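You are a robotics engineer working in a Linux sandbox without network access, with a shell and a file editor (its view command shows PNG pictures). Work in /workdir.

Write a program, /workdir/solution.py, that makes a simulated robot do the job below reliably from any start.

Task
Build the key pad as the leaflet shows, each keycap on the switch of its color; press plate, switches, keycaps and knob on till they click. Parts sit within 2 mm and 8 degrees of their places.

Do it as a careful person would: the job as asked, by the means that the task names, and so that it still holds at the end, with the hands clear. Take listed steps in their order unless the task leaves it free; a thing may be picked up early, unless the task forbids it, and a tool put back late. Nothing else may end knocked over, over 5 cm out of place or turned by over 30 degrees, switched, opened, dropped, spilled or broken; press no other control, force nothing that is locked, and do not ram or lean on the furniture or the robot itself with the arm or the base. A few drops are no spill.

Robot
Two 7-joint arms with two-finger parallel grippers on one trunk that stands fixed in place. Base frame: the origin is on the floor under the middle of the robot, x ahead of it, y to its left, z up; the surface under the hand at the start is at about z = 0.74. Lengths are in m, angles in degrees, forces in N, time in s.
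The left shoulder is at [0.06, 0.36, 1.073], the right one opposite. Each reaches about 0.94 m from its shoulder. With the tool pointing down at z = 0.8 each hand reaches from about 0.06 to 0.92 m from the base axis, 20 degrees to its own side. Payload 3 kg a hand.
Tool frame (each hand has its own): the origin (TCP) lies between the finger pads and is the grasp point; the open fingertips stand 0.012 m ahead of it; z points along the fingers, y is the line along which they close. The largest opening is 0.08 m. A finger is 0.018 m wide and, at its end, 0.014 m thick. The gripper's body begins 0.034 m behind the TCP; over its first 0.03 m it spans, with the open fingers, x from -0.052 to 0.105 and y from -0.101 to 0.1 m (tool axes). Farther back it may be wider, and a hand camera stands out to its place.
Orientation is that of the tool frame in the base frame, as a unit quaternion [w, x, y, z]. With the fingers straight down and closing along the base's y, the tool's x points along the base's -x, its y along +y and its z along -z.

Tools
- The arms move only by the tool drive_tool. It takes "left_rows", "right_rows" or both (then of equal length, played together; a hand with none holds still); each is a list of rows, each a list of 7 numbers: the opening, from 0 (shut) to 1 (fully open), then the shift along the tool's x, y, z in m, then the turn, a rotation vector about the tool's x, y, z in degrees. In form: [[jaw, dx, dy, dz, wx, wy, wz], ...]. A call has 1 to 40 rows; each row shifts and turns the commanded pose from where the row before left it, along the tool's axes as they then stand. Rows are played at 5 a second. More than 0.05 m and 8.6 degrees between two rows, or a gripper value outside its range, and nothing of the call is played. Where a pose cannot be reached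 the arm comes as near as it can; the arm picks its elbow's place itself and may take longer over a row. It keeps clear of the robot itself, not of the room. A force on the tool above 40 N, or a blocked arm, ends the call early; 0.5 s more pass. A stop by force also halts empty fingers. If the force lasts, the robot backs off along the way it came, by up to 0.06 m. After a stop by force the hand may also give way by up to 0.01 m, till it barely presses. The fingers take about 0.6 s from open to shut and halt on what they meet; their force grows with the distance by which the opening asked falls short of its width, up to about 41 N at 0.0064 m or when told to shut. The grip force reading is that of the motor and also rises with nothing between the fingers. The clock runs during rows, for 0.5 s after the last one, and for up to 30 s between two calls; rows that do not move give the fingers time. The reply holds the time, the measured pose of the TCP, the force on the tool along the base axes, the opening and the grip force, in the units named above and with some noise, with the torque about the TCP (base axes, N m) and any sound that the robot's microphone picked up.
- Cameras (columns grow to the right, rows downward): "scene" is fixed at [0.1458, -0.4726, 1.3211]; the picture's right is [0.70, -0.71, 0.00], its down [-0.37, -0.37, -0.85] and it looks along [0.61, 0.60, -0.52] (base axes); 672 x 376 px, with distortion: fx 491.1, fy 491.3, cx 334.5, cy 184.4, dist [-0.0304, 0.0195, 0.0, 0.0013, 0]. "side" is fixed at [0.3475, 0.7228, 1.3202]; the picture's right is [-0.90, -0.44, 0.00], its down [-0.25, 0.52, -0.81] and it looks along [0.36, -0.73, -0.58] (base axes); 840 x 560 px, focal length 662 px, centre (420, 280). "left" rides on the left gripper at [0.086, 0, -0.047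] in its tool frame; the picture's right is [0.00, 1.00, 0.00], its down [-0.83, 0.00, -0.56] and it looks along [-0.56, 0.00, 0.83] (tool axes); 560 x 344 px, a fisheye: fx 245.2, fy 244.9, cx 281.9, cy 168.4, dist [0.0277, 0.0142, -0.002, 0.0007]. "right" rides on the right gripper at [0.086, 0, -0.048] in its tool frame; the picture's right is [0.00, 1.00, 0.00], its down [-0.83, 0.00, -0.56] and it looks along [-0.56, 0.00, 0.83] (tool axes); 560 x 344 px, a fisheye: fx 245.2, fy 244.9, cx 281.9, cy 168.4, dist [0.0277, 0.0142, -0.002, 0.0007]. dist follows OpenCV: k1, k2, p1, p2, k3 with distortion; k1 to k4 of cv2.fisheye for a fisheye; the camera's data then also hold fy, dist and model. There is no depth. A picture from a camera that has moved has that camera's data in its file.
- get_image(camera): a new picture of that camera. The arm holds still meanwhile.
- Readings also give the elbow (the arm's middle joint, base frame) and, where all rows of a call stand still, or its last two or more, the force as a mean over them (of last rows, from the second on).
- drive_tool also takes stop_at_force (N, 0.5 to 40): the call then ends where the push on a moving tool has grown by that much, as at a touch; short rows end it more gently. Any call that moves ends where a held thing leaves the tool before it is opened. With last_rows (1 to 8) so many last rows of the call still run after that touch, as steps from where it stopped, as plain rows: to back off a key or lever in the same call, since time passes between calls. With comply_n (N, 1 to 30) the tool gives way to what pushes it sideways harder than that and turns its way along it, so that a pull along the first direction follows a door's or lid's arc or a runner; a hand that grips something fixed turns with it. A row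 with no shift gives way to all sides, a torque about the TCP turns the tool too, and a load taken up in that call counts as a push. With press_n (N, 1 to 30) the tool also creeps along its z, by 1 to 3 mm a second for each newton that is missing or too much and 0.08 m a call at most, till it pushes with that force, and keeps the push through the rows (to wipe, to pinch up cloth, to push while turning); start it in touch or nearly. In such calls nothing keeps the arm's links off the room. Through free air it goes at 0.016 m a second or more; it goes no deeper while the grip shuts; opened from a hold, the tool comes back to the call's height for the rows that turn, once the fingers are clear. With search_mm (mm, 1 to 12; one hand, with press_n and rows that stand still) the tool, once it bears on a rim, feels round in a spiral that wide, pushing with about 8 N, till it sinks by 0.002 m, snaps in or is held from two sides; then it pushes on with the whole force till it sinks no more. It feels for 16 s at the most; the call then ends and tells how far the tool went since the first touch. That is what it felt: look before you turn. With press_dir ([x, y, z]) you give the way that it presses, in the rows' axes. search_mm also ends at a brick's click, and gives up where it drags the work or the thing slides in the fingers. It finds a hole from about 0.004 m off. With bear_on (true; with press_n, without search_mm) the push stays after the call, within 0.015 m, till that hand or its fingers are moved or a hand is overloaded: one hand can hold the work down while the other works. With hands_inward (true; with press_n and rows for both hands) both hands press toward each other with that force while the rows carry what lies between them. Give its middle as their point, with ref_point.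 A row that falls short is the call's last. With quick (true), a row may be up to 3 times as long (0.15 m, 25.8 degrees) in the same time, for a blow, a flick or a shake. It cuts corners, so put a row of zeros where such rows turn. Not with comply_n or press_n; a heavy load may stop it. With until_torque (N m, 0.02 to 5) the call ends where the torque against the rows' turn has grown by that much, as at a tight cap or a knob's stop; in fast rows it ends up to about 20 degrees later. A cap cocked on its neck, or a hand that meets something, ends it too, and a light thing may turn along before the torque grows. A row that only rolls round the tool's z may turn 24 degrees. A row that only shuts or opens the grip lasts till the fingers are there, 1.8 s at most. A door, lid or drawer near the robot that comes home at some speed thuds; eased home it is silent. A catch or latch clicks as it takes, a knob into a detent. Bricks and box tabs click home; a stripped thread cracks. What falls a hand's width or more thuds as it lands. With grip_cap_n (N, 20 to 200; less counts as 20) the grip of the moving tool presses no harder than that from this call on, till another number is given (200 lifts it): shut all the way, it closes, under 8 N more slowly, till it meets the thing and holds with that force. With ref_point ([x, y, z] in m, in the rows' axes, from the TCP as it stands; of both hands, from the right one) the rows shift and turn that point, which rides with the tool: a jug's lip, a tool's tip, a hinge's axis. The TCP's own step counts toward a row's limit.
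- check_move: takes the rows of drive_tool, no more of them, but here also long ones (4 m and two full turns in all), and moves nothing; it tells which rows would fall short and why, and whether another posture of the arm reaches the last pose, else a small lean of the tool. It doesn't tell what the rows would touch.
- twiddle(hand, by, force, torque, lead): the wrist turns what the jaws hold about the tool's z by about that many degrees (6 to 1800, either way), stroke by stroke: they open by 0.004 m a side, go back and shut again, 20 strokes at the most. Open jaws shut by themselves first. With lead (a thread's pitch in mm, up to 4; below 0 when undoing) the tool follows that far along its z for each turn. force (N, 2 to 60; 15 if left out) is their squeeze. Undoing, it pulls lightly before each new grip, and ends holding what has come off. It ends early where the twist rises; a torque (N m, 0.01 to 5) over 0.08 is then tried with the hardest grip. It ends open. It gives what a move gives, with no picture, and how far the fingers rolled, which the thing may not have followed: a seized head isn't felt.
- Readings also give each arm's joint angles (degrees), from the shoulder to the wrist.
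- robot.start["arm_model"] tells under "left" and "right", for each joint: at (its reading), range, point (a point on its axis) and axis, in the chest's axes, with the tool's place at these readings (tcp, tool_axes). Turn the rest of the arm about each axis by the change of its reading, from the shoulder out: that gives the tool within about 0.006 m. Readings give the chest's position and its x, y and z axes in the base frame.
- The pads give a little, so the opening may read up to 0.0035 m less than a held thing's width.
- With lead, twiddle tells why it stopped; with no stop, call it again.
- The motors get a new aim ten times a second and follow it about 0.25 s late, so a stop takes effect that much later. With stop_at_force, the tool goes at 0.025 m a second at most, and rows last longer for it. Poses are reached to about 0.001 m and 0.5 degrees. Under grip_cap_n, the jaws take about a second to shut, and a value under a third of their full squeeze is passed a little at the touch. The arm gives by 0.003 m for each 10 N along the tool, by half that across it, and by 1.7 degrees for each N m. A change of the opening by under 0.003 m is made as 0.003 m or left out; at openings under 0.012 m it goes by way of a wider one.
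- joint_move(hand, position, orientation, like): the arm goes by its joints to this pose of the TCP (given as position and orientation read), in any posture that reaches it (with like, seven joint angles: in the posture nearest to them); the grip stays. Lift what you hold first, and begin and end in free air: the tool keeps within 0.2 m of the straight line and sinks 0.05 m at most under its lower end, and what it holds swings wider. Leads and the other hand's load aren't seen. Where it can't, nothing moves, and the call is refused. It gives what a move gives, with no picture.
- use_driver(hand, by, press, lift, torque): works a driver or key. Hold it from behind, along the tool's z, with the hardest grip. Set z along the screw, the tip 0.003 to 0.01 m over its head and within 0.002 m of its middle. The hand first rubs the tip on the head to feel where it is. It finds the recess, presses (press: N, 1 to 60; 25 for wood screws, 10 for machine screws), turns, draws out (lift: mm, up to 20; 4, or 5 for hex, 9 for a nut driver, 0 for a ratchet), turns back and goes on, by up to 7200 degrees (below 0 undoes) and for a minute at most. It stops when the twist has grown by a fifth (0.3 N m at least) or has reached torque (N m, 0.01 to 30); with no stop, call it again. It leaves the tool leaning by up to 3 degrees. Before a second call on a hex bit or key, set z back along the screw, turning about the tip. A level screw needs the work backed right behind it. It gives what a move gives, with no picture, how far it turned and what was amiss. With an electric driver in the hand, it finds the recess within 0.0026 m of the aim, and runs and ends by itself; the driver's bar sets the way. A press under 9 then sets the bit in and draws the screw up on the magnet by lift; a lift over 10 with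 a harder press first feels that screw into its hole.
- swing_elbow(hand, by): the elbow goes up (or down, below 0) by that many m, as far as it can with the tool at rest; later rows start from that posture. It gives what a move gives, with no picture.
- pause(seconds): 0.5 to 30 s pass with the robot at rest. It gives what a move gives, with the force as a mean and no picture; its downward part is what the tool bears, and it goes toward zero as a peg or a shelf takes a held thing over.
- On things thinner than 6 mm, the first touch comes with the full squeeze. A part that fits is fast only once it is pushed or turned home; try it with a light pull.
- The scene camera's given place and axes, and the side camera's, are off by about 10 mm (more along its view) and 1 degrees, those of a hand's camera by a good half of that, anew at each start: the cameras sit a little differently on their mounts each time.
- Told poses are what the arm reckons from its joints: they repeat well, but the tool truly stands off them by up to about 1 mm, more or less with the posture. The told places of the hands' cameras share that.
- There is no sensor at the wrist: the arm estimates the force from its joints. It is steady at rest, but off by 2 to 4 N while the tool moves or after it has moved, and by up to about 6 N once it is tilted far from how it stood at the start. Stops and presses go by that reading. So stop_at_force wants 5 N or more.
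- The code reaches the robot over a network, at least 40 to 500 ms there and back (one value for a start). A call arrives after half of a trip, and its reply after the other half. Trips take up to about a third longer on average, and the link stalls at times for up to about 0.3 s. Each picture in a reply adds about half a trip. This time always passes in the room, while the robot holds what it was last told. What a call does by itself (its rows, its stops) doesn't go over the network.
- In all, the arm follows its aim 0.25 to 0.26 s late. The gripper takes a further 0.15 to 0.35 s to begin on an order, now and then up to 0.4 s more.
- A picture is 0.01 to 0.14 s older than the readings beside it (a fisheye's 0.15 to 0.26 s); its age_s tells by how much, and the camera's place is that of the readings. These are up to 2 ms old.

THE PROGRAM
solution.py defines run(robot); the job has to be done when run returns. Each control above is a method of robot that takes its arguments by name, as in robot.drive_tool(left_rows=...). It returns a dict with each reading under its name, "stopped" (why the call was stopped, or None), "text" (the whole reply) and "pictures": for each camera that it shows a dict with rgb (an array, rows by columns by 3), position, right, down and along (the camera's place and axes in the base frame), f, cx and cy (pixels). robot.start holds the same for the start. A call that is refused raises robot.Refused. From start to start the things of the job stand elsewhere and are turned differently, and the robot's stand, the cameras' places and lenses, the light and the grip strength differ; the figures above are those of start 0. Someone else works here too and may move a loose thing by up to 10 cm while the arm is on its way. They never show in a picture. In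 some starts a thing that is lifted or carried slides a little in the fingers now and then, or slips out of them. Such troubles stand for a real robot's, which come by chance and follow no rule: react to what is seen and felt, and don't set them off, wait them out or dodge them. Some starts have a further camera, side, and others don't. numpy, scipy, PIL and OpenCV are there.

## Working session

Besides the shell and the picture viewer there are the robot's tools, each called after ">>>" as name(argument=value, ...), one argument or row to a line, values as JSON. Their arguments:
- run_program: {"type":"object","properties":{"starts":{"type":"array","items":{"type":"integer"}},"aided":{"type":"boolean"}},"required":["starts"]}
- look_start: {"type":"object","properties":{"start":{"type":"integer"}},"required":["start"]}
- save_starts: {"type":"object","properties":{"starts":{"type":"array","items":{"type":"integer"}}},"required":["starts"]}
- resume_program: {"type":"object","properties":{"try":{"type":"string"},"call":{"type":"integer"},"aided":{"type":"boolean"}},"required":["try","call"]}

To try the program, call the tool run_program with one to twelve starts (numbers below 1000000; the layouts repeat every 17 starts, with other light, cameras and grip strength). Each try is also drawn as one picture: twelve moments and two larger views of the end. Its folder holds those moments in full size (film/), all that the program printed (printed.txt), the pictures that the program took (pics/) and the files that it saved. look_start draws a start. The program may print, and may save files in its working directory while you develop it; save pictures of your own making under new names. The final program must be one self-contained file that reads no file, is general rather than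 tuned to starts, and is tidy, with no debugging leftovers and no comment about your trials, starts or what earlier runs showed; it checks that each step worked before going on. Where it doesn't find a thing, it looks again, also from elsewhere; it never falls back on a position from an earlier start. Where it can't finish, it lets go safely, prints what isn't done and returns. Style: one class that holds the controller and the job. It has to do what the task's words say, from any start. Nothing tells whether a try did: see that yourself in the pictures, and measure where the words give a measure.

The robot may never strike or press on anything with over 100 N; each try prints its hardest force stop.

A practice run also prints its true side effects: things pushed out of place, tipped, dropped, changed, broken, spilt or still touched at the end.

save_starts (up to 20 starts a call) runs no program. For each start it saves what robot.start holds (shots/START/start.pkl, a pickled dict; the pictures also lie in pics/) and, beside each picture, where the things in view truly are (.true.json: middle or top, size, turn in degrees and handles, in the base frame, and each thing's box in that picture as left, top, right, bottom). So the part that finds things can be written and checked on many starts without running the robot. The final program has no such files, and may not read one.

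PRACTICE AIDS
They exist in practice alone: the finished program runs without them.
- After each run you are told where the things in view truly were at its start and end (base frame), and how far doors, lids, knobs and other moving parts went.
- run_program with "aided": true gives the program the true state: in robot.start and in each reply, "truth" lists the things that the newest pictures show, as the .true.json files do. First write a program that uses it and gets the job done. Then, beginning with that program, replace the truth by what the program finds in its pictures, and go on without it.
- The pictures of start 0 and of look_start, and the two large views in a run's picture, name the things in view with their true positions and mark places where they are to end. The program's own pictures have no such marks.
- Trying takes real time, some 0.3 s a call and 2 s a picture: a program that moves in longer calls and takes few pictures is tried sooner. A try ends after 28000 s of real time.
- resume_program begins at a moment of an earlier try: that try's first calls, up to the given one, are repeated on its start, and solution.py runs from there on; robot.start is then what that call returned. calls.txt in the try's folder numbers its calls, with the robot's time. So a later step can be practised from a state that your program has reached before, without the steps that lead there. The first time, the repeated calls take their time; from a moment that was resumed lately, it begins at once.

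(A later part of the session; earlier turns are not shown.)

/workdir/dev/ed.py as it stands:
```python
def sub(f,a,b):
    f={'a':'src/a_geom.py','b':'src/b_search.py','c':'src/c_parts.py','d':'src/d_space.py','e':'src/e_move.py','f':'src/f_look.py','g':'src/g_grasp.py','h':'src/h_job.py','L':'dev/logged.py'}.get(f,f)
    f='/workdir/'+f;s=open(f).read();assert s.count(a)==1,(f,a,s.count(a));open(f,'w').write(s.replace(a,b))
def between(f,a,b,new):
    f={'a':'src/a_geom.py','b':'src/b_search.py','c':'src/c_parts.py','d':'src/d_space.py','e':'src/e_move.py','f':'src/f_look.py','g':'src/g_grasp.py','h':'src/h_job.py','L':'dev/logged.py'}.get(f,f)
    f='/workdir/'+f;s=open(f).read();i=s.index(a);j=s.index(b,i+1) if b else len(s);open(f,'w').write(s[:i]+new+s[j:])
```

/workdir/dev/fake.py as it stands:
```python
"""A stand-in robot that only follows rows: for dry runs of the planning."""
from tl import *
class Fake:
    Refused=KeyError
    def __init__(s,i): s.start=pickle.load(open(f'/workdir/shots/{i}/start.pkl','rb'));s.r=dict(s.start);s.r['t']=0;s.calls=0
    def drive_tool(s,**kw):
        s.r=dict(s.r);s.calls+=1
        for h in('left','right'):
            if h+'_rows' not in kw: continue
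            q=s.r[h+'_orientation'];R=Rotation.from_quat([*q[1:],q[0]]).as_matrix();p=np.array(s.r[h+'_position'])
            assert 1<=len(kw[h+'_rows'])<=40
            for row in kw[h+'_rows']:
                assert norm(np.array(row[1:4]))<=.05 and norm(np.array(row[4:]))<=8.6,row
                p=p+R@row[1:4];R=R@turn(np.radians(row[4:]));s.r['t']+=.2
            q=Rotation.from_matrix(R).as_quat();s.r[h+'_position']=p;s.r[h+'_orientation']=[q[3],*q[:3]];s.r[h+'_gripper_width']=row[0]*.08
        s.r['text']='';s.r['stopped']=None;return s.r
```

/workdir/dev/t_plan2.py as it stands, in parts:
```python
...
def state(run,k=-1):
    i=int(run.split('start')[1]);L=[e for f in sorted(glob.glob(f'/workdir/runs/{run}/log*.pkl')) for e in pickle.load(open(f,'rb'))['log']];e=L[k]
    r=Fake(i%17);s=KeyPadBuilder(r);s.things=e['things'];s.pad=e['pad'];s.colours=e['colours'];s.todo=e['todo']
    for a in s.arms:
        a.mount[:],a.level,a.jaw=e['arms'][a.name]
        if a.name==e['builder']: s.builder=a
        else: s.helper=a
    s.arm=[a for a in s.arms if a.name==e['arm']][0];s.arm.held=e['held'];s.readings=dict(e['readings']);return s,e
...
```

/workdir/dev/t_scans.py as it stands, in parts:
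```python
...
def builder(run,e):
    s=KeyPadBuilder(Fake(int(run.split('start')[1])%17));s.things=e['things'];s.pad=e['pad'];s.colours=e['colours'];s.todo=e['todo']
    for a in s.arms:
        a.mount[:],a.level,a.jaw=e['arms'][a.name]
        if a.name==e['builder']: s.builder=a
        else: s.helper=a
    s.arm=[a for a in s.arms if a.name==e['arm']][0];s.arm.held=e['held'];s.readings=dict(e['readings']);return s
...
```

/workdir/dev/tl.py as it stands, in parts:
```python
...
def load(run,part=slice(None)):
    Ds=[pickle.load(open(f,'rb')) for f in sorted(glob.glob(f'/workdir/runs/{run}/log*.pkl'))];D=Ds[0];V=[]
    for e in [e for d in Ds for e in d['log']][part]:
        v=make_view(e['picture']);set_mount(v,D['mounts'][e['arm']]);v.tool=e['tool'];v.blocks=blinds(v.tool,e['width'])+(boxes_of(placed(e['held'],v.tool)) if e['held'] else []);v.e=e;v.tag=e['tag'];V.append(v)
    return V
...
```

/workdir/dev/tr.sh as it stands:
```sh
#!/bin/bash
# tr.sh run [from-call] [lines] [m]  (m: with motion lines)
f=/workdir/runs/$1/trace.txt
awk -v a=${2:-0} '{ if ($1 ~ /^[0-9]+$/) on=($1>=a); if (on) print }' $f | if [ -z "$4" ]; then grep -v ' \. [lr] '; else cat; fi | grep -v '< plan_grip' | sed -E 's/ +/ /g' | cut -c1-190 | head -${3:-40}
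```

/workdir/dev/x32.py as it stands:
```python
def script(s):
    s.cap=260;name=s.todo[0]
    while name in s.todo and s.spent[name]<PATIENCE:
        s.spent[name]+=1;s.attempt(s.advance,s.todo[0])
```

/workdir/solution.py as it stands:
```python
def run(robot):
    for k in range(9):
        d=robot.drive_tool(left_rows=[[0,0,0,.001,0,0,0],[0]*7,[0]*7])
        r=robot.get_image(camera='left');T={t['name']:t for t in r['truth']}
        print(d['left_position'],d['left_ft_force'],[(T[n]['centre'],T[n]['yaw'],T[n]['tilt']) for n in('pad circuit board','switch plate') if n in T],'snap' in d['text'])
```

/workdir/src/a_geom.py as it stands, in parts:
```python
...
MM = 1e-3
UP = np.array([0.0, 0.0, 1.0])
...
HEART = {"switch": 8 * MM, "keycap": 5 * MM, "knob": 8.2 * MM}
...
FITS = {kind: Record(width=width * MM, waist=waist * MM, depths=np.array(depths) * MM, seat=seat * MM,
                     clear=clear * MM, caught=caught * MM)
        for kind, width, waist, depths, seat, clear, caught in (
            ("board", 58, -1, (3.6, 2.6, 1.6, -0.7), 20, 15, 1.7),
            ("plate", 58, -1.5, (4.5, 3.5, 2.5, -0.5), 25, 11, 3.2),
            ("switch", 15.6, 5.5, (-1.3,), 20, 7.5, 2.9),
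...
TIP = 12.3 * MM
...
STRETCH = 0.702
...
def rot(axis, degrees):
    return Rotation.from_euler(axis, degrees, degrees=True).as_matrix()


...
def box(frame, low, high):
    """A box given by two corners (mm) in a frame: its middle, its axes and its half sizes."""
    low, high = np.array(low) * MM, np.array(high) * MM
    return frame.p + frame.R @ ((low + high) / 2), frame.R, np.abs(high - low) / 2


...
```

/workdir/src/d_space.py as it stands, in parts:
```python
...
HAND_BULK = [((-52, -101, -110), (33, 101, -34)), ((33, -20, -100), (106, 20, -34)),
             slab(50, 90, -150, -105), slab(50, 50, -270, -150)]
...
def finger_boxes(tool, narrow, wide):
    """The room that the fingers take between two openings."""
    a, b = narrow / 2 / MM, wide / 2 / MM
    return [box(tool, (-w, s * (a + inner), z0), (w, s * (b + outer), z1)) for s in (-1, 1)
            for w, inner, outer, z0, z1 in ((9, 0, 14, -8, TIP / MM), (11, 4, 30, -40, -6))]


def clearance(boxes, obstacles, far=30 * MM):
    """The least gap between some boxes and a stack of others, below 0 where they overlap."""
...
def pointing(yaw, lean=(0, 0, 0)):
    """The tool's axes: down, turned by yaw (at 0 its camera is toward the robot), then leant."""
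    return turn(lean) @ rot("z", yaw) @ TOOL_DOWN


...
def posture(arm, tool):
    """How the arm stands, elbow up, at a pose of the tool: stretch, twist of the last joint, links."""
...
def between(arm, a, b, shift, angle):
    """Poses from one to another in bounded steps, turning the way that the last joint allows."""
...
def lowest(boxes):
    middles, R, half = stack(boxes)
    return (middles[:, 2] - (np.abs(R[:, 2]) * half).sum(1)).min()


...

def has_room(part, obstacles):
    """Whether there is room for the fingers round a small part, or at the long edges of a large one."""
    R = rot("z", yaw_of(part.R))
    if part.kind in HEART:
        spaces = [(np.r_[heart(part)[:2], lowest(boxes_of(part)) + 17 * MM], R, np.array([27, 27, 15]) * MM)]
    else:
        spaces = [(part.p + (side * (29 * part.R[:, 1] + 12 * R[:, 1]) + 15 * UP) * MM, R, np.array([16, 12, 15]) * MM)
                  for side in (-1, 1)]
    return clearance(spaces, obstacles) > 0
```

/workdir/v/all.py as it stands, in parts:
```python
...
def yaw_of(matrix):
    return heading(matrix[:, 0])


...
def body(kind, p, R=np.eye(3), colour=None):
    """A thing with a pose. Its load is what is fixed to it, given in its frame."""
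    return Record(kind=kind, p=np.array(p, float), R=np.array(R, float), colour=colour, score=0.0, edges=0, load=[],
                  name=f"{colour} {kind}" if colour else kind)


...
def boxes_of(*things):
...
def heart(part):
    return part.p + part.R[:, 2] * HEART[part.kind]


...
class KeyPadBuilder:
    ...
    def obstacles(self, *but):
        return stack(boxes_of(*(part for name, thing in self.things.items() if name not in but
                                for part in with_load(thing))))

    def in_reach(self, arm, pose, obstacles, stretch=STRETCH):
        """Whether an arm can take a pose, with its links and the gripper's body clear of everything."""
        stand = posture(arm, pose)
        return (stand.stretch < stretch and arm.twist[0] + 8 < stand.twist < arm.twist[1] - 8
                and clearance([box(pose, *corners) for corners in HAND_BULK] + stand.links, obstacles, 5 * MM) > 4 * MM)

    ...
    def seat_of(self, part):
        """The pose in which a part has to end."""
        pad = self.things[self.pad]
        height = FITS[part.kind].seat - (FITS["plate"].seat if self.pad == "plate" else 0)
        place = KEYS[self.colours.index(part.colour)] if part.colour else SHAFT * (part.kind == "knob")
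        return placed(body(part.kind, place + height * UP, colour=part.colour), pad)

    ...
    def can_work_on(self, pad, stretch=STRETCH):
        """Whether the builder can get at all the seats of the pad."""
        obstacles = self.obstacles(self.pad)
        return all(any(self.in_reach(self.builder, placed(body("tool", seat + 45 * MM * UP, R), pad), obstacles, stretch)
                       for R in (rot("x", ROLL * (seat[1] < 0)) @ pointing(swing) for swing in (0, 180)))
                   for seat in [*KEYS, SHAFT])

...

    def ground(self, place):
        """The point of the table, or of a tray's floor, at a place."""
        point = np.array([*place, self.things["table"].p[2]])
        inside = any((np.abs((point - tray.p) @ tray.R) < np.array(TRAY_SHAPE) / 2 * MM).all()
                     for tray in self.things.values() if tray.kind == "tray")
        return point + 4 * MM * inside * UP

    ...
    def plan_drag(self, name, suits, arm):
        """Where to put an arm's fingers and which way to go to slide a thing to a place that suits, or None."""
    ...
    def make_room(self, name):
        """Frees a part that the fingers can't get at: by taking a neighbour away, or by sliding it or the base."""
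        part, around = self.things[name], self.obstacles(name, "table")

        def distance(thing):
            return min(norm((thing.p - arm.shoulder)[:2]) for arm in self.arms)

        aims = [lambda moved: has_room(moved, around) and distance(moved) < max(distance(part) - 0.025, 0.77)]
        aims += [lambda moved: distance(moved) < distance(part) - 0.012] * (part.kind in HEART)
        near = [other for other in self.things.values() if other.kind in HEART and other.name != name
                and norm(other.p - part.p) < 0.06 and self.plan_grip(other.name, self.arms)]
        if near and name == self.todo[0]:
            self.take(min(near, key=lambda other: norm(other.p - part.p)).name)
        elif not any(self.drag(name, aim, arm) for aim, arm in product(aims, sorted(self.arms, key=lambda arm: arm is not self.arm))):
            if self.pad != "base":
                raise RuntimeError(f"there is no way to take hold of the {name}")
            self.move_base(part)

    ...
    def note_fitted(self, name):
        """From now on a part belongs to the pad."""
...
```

```bash
cd /workdir/dev && python - <<'E'
from ed import *
between('d','''def has_room(part, obstacles):''',None,'')
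s=open('/workdir/src/d_space.py').read().rstrip()+'\n';open('/workdir/src/d_space.py','w').write(s)
sub('g','''    def ground(self, place):''','''    def is_handy(self, part, around):
        """Whether the fingers would get round a small part, or at the long edges of a large one, with room to spare."""
        R = rot("z", yaw_of(part.R))
        if part.kind not in HEART:
            return clearance([(part.p + (side * (29 * part.R[:, 1] + 12 * R[:, 1]) + 15 * UP) * MM, R,
                               np.array([16, 12, 15]) * MM) for side in (-1, 1)], around) > 0
        point = np.r_[heart(part)[:2], lowest(boxes_of(part)) + 4.5 * MM + TIP]
        poses = (body("tool", point, R @ pointing(swing) @ rot("y", lean)) for lean in (0, 15, -15) for swing in range(0, 360, 90))
        return any(clearance(finger_boxes(pose, 0, FITS[part.kind].width + 18 * MM), around, 3 * MM) > 1.5 * MM
                   and any(self.in_reach(arm, pose, around) for arm in self.arms) for pose in poses)

    def ground(self, place):''')
sub('g','''        aims = [lambda moved: has_room(moved, around) and distance(moved) < max(distance(part) - 0.025, 0.77)]
''','''        aims = [lambda moved: self.is_handy(moved, around)]
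''')
E
cat > t_l3.py <<'E'
from t_plan2 import *
run='037_start3';L=pickle.load(open(f'/workdir/runs/{run}/log00.pkl','rb'))['log'];k=next(k for k,e in enumerate(L) if len(e['todo'])>1)
s,e=state(run,k);s.arm=s.builder;around=s.obstacles('base','table');b=s.things['base'];print(b.p,yaw_of(b.R),s.things['leaflet'].p,yaw_of(s.things['leaflet'].R),s.builder.name)
p=s.plan_drag('base',lambda b:s.can_work_on(b,STRETCH-.01) and clearance(boxes_of(b),around)>.01,s.builder);b.p+=p[1];print(p[1])
s.note_fitted('board');s.note_fitted('plate');ob=s.obstacles()
for c in s.colours:
  for sw in (0,180):
    seat=s.seat_of(body('switch',0*UP,colour=c));pose=body('tool',seat.p+.0192*UP,seat.R@pointing(sw));st=posture(s.builder,pose)
    print(c,sw,round(st.stretch,3),round(st.twist),[round(clearance([box(pose,*c)],ob)*1e3) for c in HAND_BULK],[round(clearance([x],ob)*1e3) for x in st.links])
E
python t_l3.py;  timeout 560 python t_all.py 1 2 9 13
```

```text
[0.775 0.11  0.741] -89.78974303243619 [0.836 0.026 0.74 ] -88.20218487905498 left
[-0.023 -0.006  0.   ]
red 0 0.657 -73 [2, 30, 30, 30] [30, 30, 30]
red 180 0.657 107 [1, 30, 30, 30] [30, 30, 30]
yellow 0 0.665 -71 [2, 30, 30, 30] [30, 30, 30]
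yellow 180 0.665 109 [2, 30, 30, 30] [30, 30, 30]
blue 0 0.674 -69 [3, 30, 30, 30] [30, 30, 30]
blue 180 0.674 111 [3, 30, 30, 30] [30, 30, 30]
green 0 0.628 -72 [28, 30, 30, 30] [30, 30, 30]
green 180 0.628 108 [27, 30, 30, 30] [30, 30, 30]
orange 0 0.637 -70 [28, 30, 30, 30] [30, 30, 30]
orange 180 0.637 110 [28, 30, 30, 30] [30, 30, 30]
purple 0 0.646 -68 [29, 30, 30, 30] [30, 30, 30]
purple 180 0.646 112 [29, 30, 30, 30] [30, 30, 30]
1 yes:H30 bls:H28 grs:H30 ors:H29 pus:H29 rek:B23 yek:H31 blk:B23 grk:B24 ork:DRAG28H28 puk:B25 knk:B23B21 17s
2 res:B36 bls:H29 pus:B23 rek:DRAG28 yek:H37 blk:B24 ork:H30 9s
9 yes:B22 bls:B23 ors:H38 pus:B25 yek:B25 blk:B33 grk:DRAG24 puk:B33 12s
13 res:B23 yes:B30 bls:B27 pus:B25 yek:B38 grk:B39 ork:DRAG20 13s
```

```bash
cd /workdir/dev && python - <<'E'
from ed import *
sub('g','seat + 45 * MM * UP, R), pad)','seat + 34 * MM * UP, R), pad)')
E
(timeout 560 python t_all.py 0 1 2 3 4 5 6 7 8 > ../v/a1.txt 2>&1 & timeout 560 python t_all.py 9 10 11 12 13 14 15 16 > ../v/a2.txt 2>&1; wait); grep -h -E "BASE|LOOP|STUCK|NOPL|Error" ../v/a1.txt ../v/a2.txt;  python mkres.py 041_start6 -1 dev/x32.py
```

```text
3 BASE [-30.879  -8.396   0.   ] bls:B23 rek:DRAG16 grk:B23 knk:B25 6s
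1867 solution.py
call 580 t 1265.5 inspect
```

>>> resume_program(
  try="041_start6",
  call=580,
  aided=true,
)

```text
start 6: the program ran to its end; ended at 2047 s after 269 calls; force stops 3, the hardest at 83 N; side effects: none; picture: runs/046_start6/film.png
truly, at the start (base frame, m): pad base middle [0.71, -0.095, 0.754], turned -74.0 degrees; pad circuit board middle [0.661, -0.295, 0.768], turned 135.0 degrees; switch plate middle [0.757, -0.317, 0.757], turned 97.0 degrees; red switch middle [0.665, 0.157, 0.752], turned 84.0 degrees; yellow switch middle [0.802, 0.131, 0.752], turned 150.0 degrees; blue switch middle [0.826, 0.012, 0.749], turned -63.0 degrees; green switch middle [0.688, 0.024, 0.752], turned 85.0 degrees; orange switch middle [0.74, 0.056, 0.752], turned -145.0 degrees; purple switch middle [0.8, 0.17, 0.752], turned -104.0 degrees; red keycap middle [0.629, 0.146, 0.749], turned -79.0 degrees; yellow keycap middle [0.629, 0.023, 0.749], turned -56.0 degrees; blue keycap middle [0.624, 0.077, 0.749], turned 148.0 degrees; green keycap middle [0.759, 0.167, 0.749], turned -66.0 degrees; orange keycap middle [0.686, 0.125, 0.749], turned 90.0 degrees; purple keycap middle [0.749, 0.115, 0.749], turned -89.0 degrees; volume knob middle [0.71, 0.163, 0.752], turned 90.0 degrees
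truly, at the end (base frame, m): pad base middle [0.716, -0.096, 0.754], turned -74.0 degrees; pad circuit board middle [0.716, -0.097, 0.77], turned -74.0 degrees; switch plate middle [0.716, -0.096, 0.763], turned -74.0 degrees; red switch middle [0.72, -0.055, 0.768], turned 106.0 degrees; yellow switch middle [0.727, -0.08, 0.768], turned -164.0 degrees; blue switch middle [0.734, -0.105, 0.768], turned -164.0 degrees; green switch middle [0.691, -0.063, 0.768], turned 106.0 degrees; orange switch middle [0.698, -0.088, 0.768], turned -74.0 degrees; purple switch middle [0.705, -0.113, 0.768], turned 16.0 degrees; red keycap middle [0.72, -0.055, 0.776], turned -74.0 degrees; yellow keycap middle [0.634, 0.02, 0.749], turned -69.0 degrees; blue keycap middle [0.696, 0.051, 0.749], turned 118.0 degrees; green keycap middle [0.759, 0.167, 0.749], turned -66.0 degrees; orange keycap middle [0.686, 0.125, 0.749], turned 90.0 degrees; purple keycap middle [0.749, 0.115, 0.749], turned -89.0 degrees; volume knob middle [0.71, 0.163, 0.752], turned 90.0 degrees
47 fingers have not taken hold of the yellow keycap.
145 yellow keycap has slipped out of the fingers.
215 fingers have not taken hold of the yellow keycap.
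Traceback (most recent call last):
  File "solution.py", line 1861, in run
    try: script(s)
         ~~~~~~^^^
  File "solution.py", line 1867, in script
    s.spent[name]+=1;s.attempt(s.advance,s.todo[0])
                     ~~~~~~~~~^^^^^^^^^^^^^^^^^^^^^
  File "solution.py", line 1810, in attempt
    if s.same>3 or s.robot.n>s.cap: raise KeyError('repeats')
                                    ^^^^^^^^^^^^^^^^^^^^^^^^^
KeyError: 'repeats'
calls 269 todo ['yellow keycap', 'blue keycap']
```

```bash
cd /workdir/dev && ./tr.sh 046_start6 0 400 m | grep -v -E "track|< inspect|> inspect|is_seated| w36.0|< scan|<(orange|blue|purple|green)|plan_drag.*None|drag False" | cut -c1-150 | head -90
```

```text
 2 2 1266 > take [yellow keycap]
 3 2 1269 . l 4 [647.7 -41.6 799.1] F [-1.5 -0.5 -0.9] w35.7 
 5 3 1272 . l 4 [669.2 44.5 799.2] F [-1.1 0.8 0.8] w35.7 
 <yellow keycap [628.06 22.85 744.13] y33.7 t0.0 s0.81> true [ 0.94 0.15 -0.13] t0
 6 4 1272 > make_room [yellow keycap]
 6 4 1272 > drag [yellow keycap, f, left]
 6 4 1272 < plan_drag yellow keycap [<tool [634.55 28.87 766.97] y-30.2 t170.0 s0.00>, [10.64 21.51 0. ]] (0.5s)
 7 4 1288 . l 28 [635. 29.3 827.6] F [-2.3 0.3 -2.1] w0.0 
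 8 4 1288 * swing_elbow left [ -9. 46. 40. 105. -35. 36. -162.] -> [ 11. 38. 18. 106. -7. 30. -179.] [ 0.1 -0.4 -0.4]
 9 4 1291 . l 2 [634.5 29. 796.8] F [-1.1 0.6 -1. ] w0.0 
 10 4 1296 . l 20 [634.8 28.6 767. ] F [-3. 1.7 3. ] w0.0 stopped in row 19 (left hand): the force on the tool changed
 11 4 1297 . l 5 [634.8 28.4 766.8] F [-1.9 0.7 0.8] w0.0 stopped in row 4 (left hand): the force on the tool changed 
 12 4 1298 . l 1 [634.8 28.4 766.7] F [-2.8 1.1 4. ] w0.0 
 13 4 1301 . l 9 [646.7 51.8 766.3] F [0.1 1.3 3.1] w0.0 
 14 4 1303 . l 6 [645.1 50.4 799.4] F [-2.3 -0.6 -1.3] w0.0 
 14 4 1303 < drag True (0.6s)
 14 4 1303 > take [yellow keycap]
 15 4 1311 . l 32 [ 563.5 520.1 1109.8] F [-0.8 0.1 -2. ] w0.0 
 16 4 1312 . l 2 [ 560.1 520.8 1080.4] F [-1.5 0.7 -1.3] w0.0 
 17 4 1317 . r 20 [705.3 34. 798. ] F [-0.4 0.6 0.1] w35.8 
 19 5 1319 . r 4 [637.8 91. 799.7] F [-0.9 -1. 0.4] w35.8 
 <yellow keycap [636.25 20.99 742.97] y32.4 t0.0 s0.91> true [-0.25 0.01 1.03] t0
 21 6 1329 . r 4 [702. 11.3 798.3] F [-0.3 0.3 -0. ] w35.8 
 23 7 1331 . r 4 [635. 68.4 797.9] F [-1. 0.3 0.9] w35.8 
 <yellow keycap [636.06 20.68 743.12] y32.0 t0.0 s0.87> true [-0.06 0.32 0.88] t0
 24 8 1331 > take [yellow keycap]
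 25 8 1345 . r 20 [ 557.4 -520.1 1080.1] F [-1. 0.4 0.2] w35.8 
 <yellow keycap [634.28 21.41 743.69] y32.1 t0.0 s0.90> true [ 1.72 -0.41 0.31] t0
 30 10 1354 > pick [yellow keycap, <grip left sq0 c47.5 o30.1 [637.64 29.38 760.94] y67 l30>, [<>, <>]]
 31 10 1365 . l 6 [638. 28.9 792.2] F [-2. -0.2 -1.5] w30.1 
 33 11 1367 . l 4 [638. 28.6 773.5] F [-1. -0.3 -0.8] w30.1 
 34 11 1369 . l 1 [637.4 30.2 772.4] F [-0.9 -1.1 -0.4] w30.1 
 35 11 1370 . l 1 [637.8 28.6 773.5] F [-1. -0.8 -0.7] w30.1 
 36 11 1371 . l 1 [637.4 30. 772.4] F [-1.2 -1.5 -0.5] w30.1 
 37 11 1372 . l 1 [637.7 28.8 773.4] F [-1. -1.3 -0.8] w30.1 
 38 11 1375 . l 10 [638.2 29. 759.1] F [-0.8 -0.6 0.2] w30.1 stopped in row 11 (left hand): the force on the tool changed
 39 11 1376 . l 2 [638.1 29. 759.1] F [-0. -0.1 5.9] w30.1 
 40 11 1378 . l 1 [637.6 29.1 759.3] F [ 1.8 -0.7 2.1] w29.8 
 41 11 1379 . l 1 [637.1 29.2 759.8] F [-0.4 -0.8 -0.5] w30.1 
 42 11 1380 . l 1 [638. 28.6 760.8] F [-0.8 -1. -1. ] w30.1 
 43 11 1381 . l 1 [637.8 30.1 760.9] F [-0.4 -1. -1.5] w30.1 
 44 11 1383 . l 1 [638.1 28.9 760.9] F [-0.5 -0.2 -1.5] w30.1 
 45 11 1384 . l 0 [638.8 29.4 762.1] F [-0.7 0.8 0.3] w20.0 stopped in row 1 (left hand): the force on the tool passed i
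 46 11 1386 . l 0 [638.5 29.1 761.8] F [-0.9 0.6 -1.4] w30.1 
 46 11 1386 ! pick RuntimeError('the fingers have not taken hold of the yellow keycap')
 46 11 1386 ! take RuntimeError('the fingers have not taken hold of the yellow keycap')
 46 11 1386 > recover []
 47 11 1388 . l 5 [638.6 29.1 786.2] F [-1.4 1. -3.1] w30.1 
 47 11 1388 > take [yellow keycap]
 <yellow keycap [632.52 20.55 743.96] y-145.9 t0.0 s0.83> true [ 1.48 -0.55 0.04] t0
 51 13 1394 > take [yellow keycap]
 53 13 1409 * swing_elbow left [ 21. 48. 16. 84. -16. 50. 12.] -> [30. 47. 5. 85. -5. 48. 6.] [-0.1 -0.2 0.2]
 <yellow keycap [632.96 20.5 743.75] y33.9 t0.0 s0.76> true [ 1.04 -0.5 0.25] t0
 57 15 1414 > make_room [yellow keycap]
 57 15 1414 > take [blue keycap]
 59 15 1434 . r 24 [680.9 118.3 828.4] F [-0.5 -0.5 1.5] w35.8 
 60 15 1436 . r 2 [681.1 117.7 799.4] F [-0.2 -0.5 -0.2] w35.8 
 62 16 1438 . r 4 [635.6 53.6 799.2] F [-0.4 0.3 -0.7] w35.8 
 <yellow keycap [634.45 20. 742.46] y34.3 t0.0 s0.93> true [-0.45 0. 1.54] t0
 63 17 1438 > pick [blue keycap, <grip right sq1 c0.8 o26.0 [684.56 50.34 757.27] y118 l0>, [<>, <>]]
 64 17 1452 . r 3 [684.6 50.7 788.6] F [0. 0.7 1.3] w25.8 
 66 18 1454 . r 4 [685. 50.5 769.9] F [-0.6 0.8 1.4] w25.8 
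 67 18 1455 . r 1 [685.2 50.6 769. ] F [-0.8 0.9 1.9] w25.8 
 68 18 1456 . r 1 [684.2 50.9 769.1] F [-0.6 0.8 1.7] w25.8 
 69 18 1459 . r 9 [683.9 49.9 756.1] F [-1. 1.5 8.4] w25.8 stopped in row 11 (right hand): the force on the tool change
 70 18 1460 . r 3 [684.1 50. 756.1] F [-0.8 0.7 1.8] w25.8 stopped in row 4 (right hand): the force on the tool changed
 71 18 1462 . r 1 [684.1 50.1 757.6] F [-0.2 1. 1.1] w25.8 
 72 18 1464 . r 0 [684.1 50.1 757.6] F [-0.2 1. 1. ] w17.3 
 73 18 1466 . r 5 [684.3 49.7 781.8] F [-0.3 0.4 -0.2] w17.3 
 74 18 1467 . r 0 [684.3 49.7 781.8] F [-0.3 0.4 -0.3] w16.8 
 74 18 1467 > set_down []
 74 18 1467 < plan_drop <tool [684.03 49.94 757.26] y-62.1 t180.0 s0.00> (0.8s)
 75 18 1471 . r 7 [684.1 50.5 768.1] F [0.7 0.2 1.5] w16.8 
 76 18 1473 . r 6 [684. 49.5 757.8] F [-0.4 -0.7 3.2] w16.8 
 77 18 1475 . r 0 [684. 49.6 756.8] F [ 0.1 -0.6 2.2] w27.8 
 78 18 1477 . r 5 [684.1 49.2 784.8] F [ 0.5 -1. -0. ] w27.8 
 78 18 1477 > take [yellow keycap]
 79 18 1483 . r 22 [ 559.5 -518.8 1111.9] F [-0. -0.8 -0.2] w27.8 
 80 18 1484 . r 2 [ 560.2 -519.5 1080. ] F [1. 0.1 0.4] w27.8 
 <yellow keycap [633.09 20.42 743.69] y34.2 t0.0 s0.81> true [ 0.91 -0.42 0.31] t0
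 84 20 1492 > make_room [yellow keycap]
 84 20 1492 > take [blue keycap]
 86 20 1510 . r 24 [682.2 116.7 829.7] F [-1.1 -0.1 1. ] w35.8 
 87 20 1512 . r 2 [682.1 117.7 799.4] F [-0.8 0.6 -0.1] w35.8 
 89 21 1514 . r 4 [635.4 53.8 798.8] F [-0.5 0. 1.2] w35.8 
 <yellow keycap [634.51 19.86 742.5 ] y34.6 t0.0 s0.91> true [-0.51 0.14 1.5 ] t0
 90 22 1514 > pick [blue keycap, <grip right sq1 c0.9 o26.0 [684.19 49.75 757.18] y117 l0>, [<>, <>]]
 91 22 1527 . r 3 [684.2 49.9 788.7] F [-0.2 -0. 1.5] w25.8 
 93 23 1530 . r 5 [684. 49.5 768.8] F [-1.4 -0.2 1.9] w25.8 
 94 23 1532 . r 9 [684.3 49.8 756.2] F [-1.7 0.5 2.3] w25.9 stopped in row 10 (right hand): the force on the tool change
```

```bash
cd /workdir; ls; wc -l src/*.py
```

```text
__pycache__
dev
mk.sh
pics
runs
shots
solution.py
src
start0
v
  471 src/a_geom.py
   91 src/b_search.py
  167 src/c_parts.py
  149 src/d_space.py
  146 src/e_move.py
  233 src/f_look.py
  425 src/g_grasp.py
   80 src/h_job.py
    6 src/z_run.py
 1768 total
```

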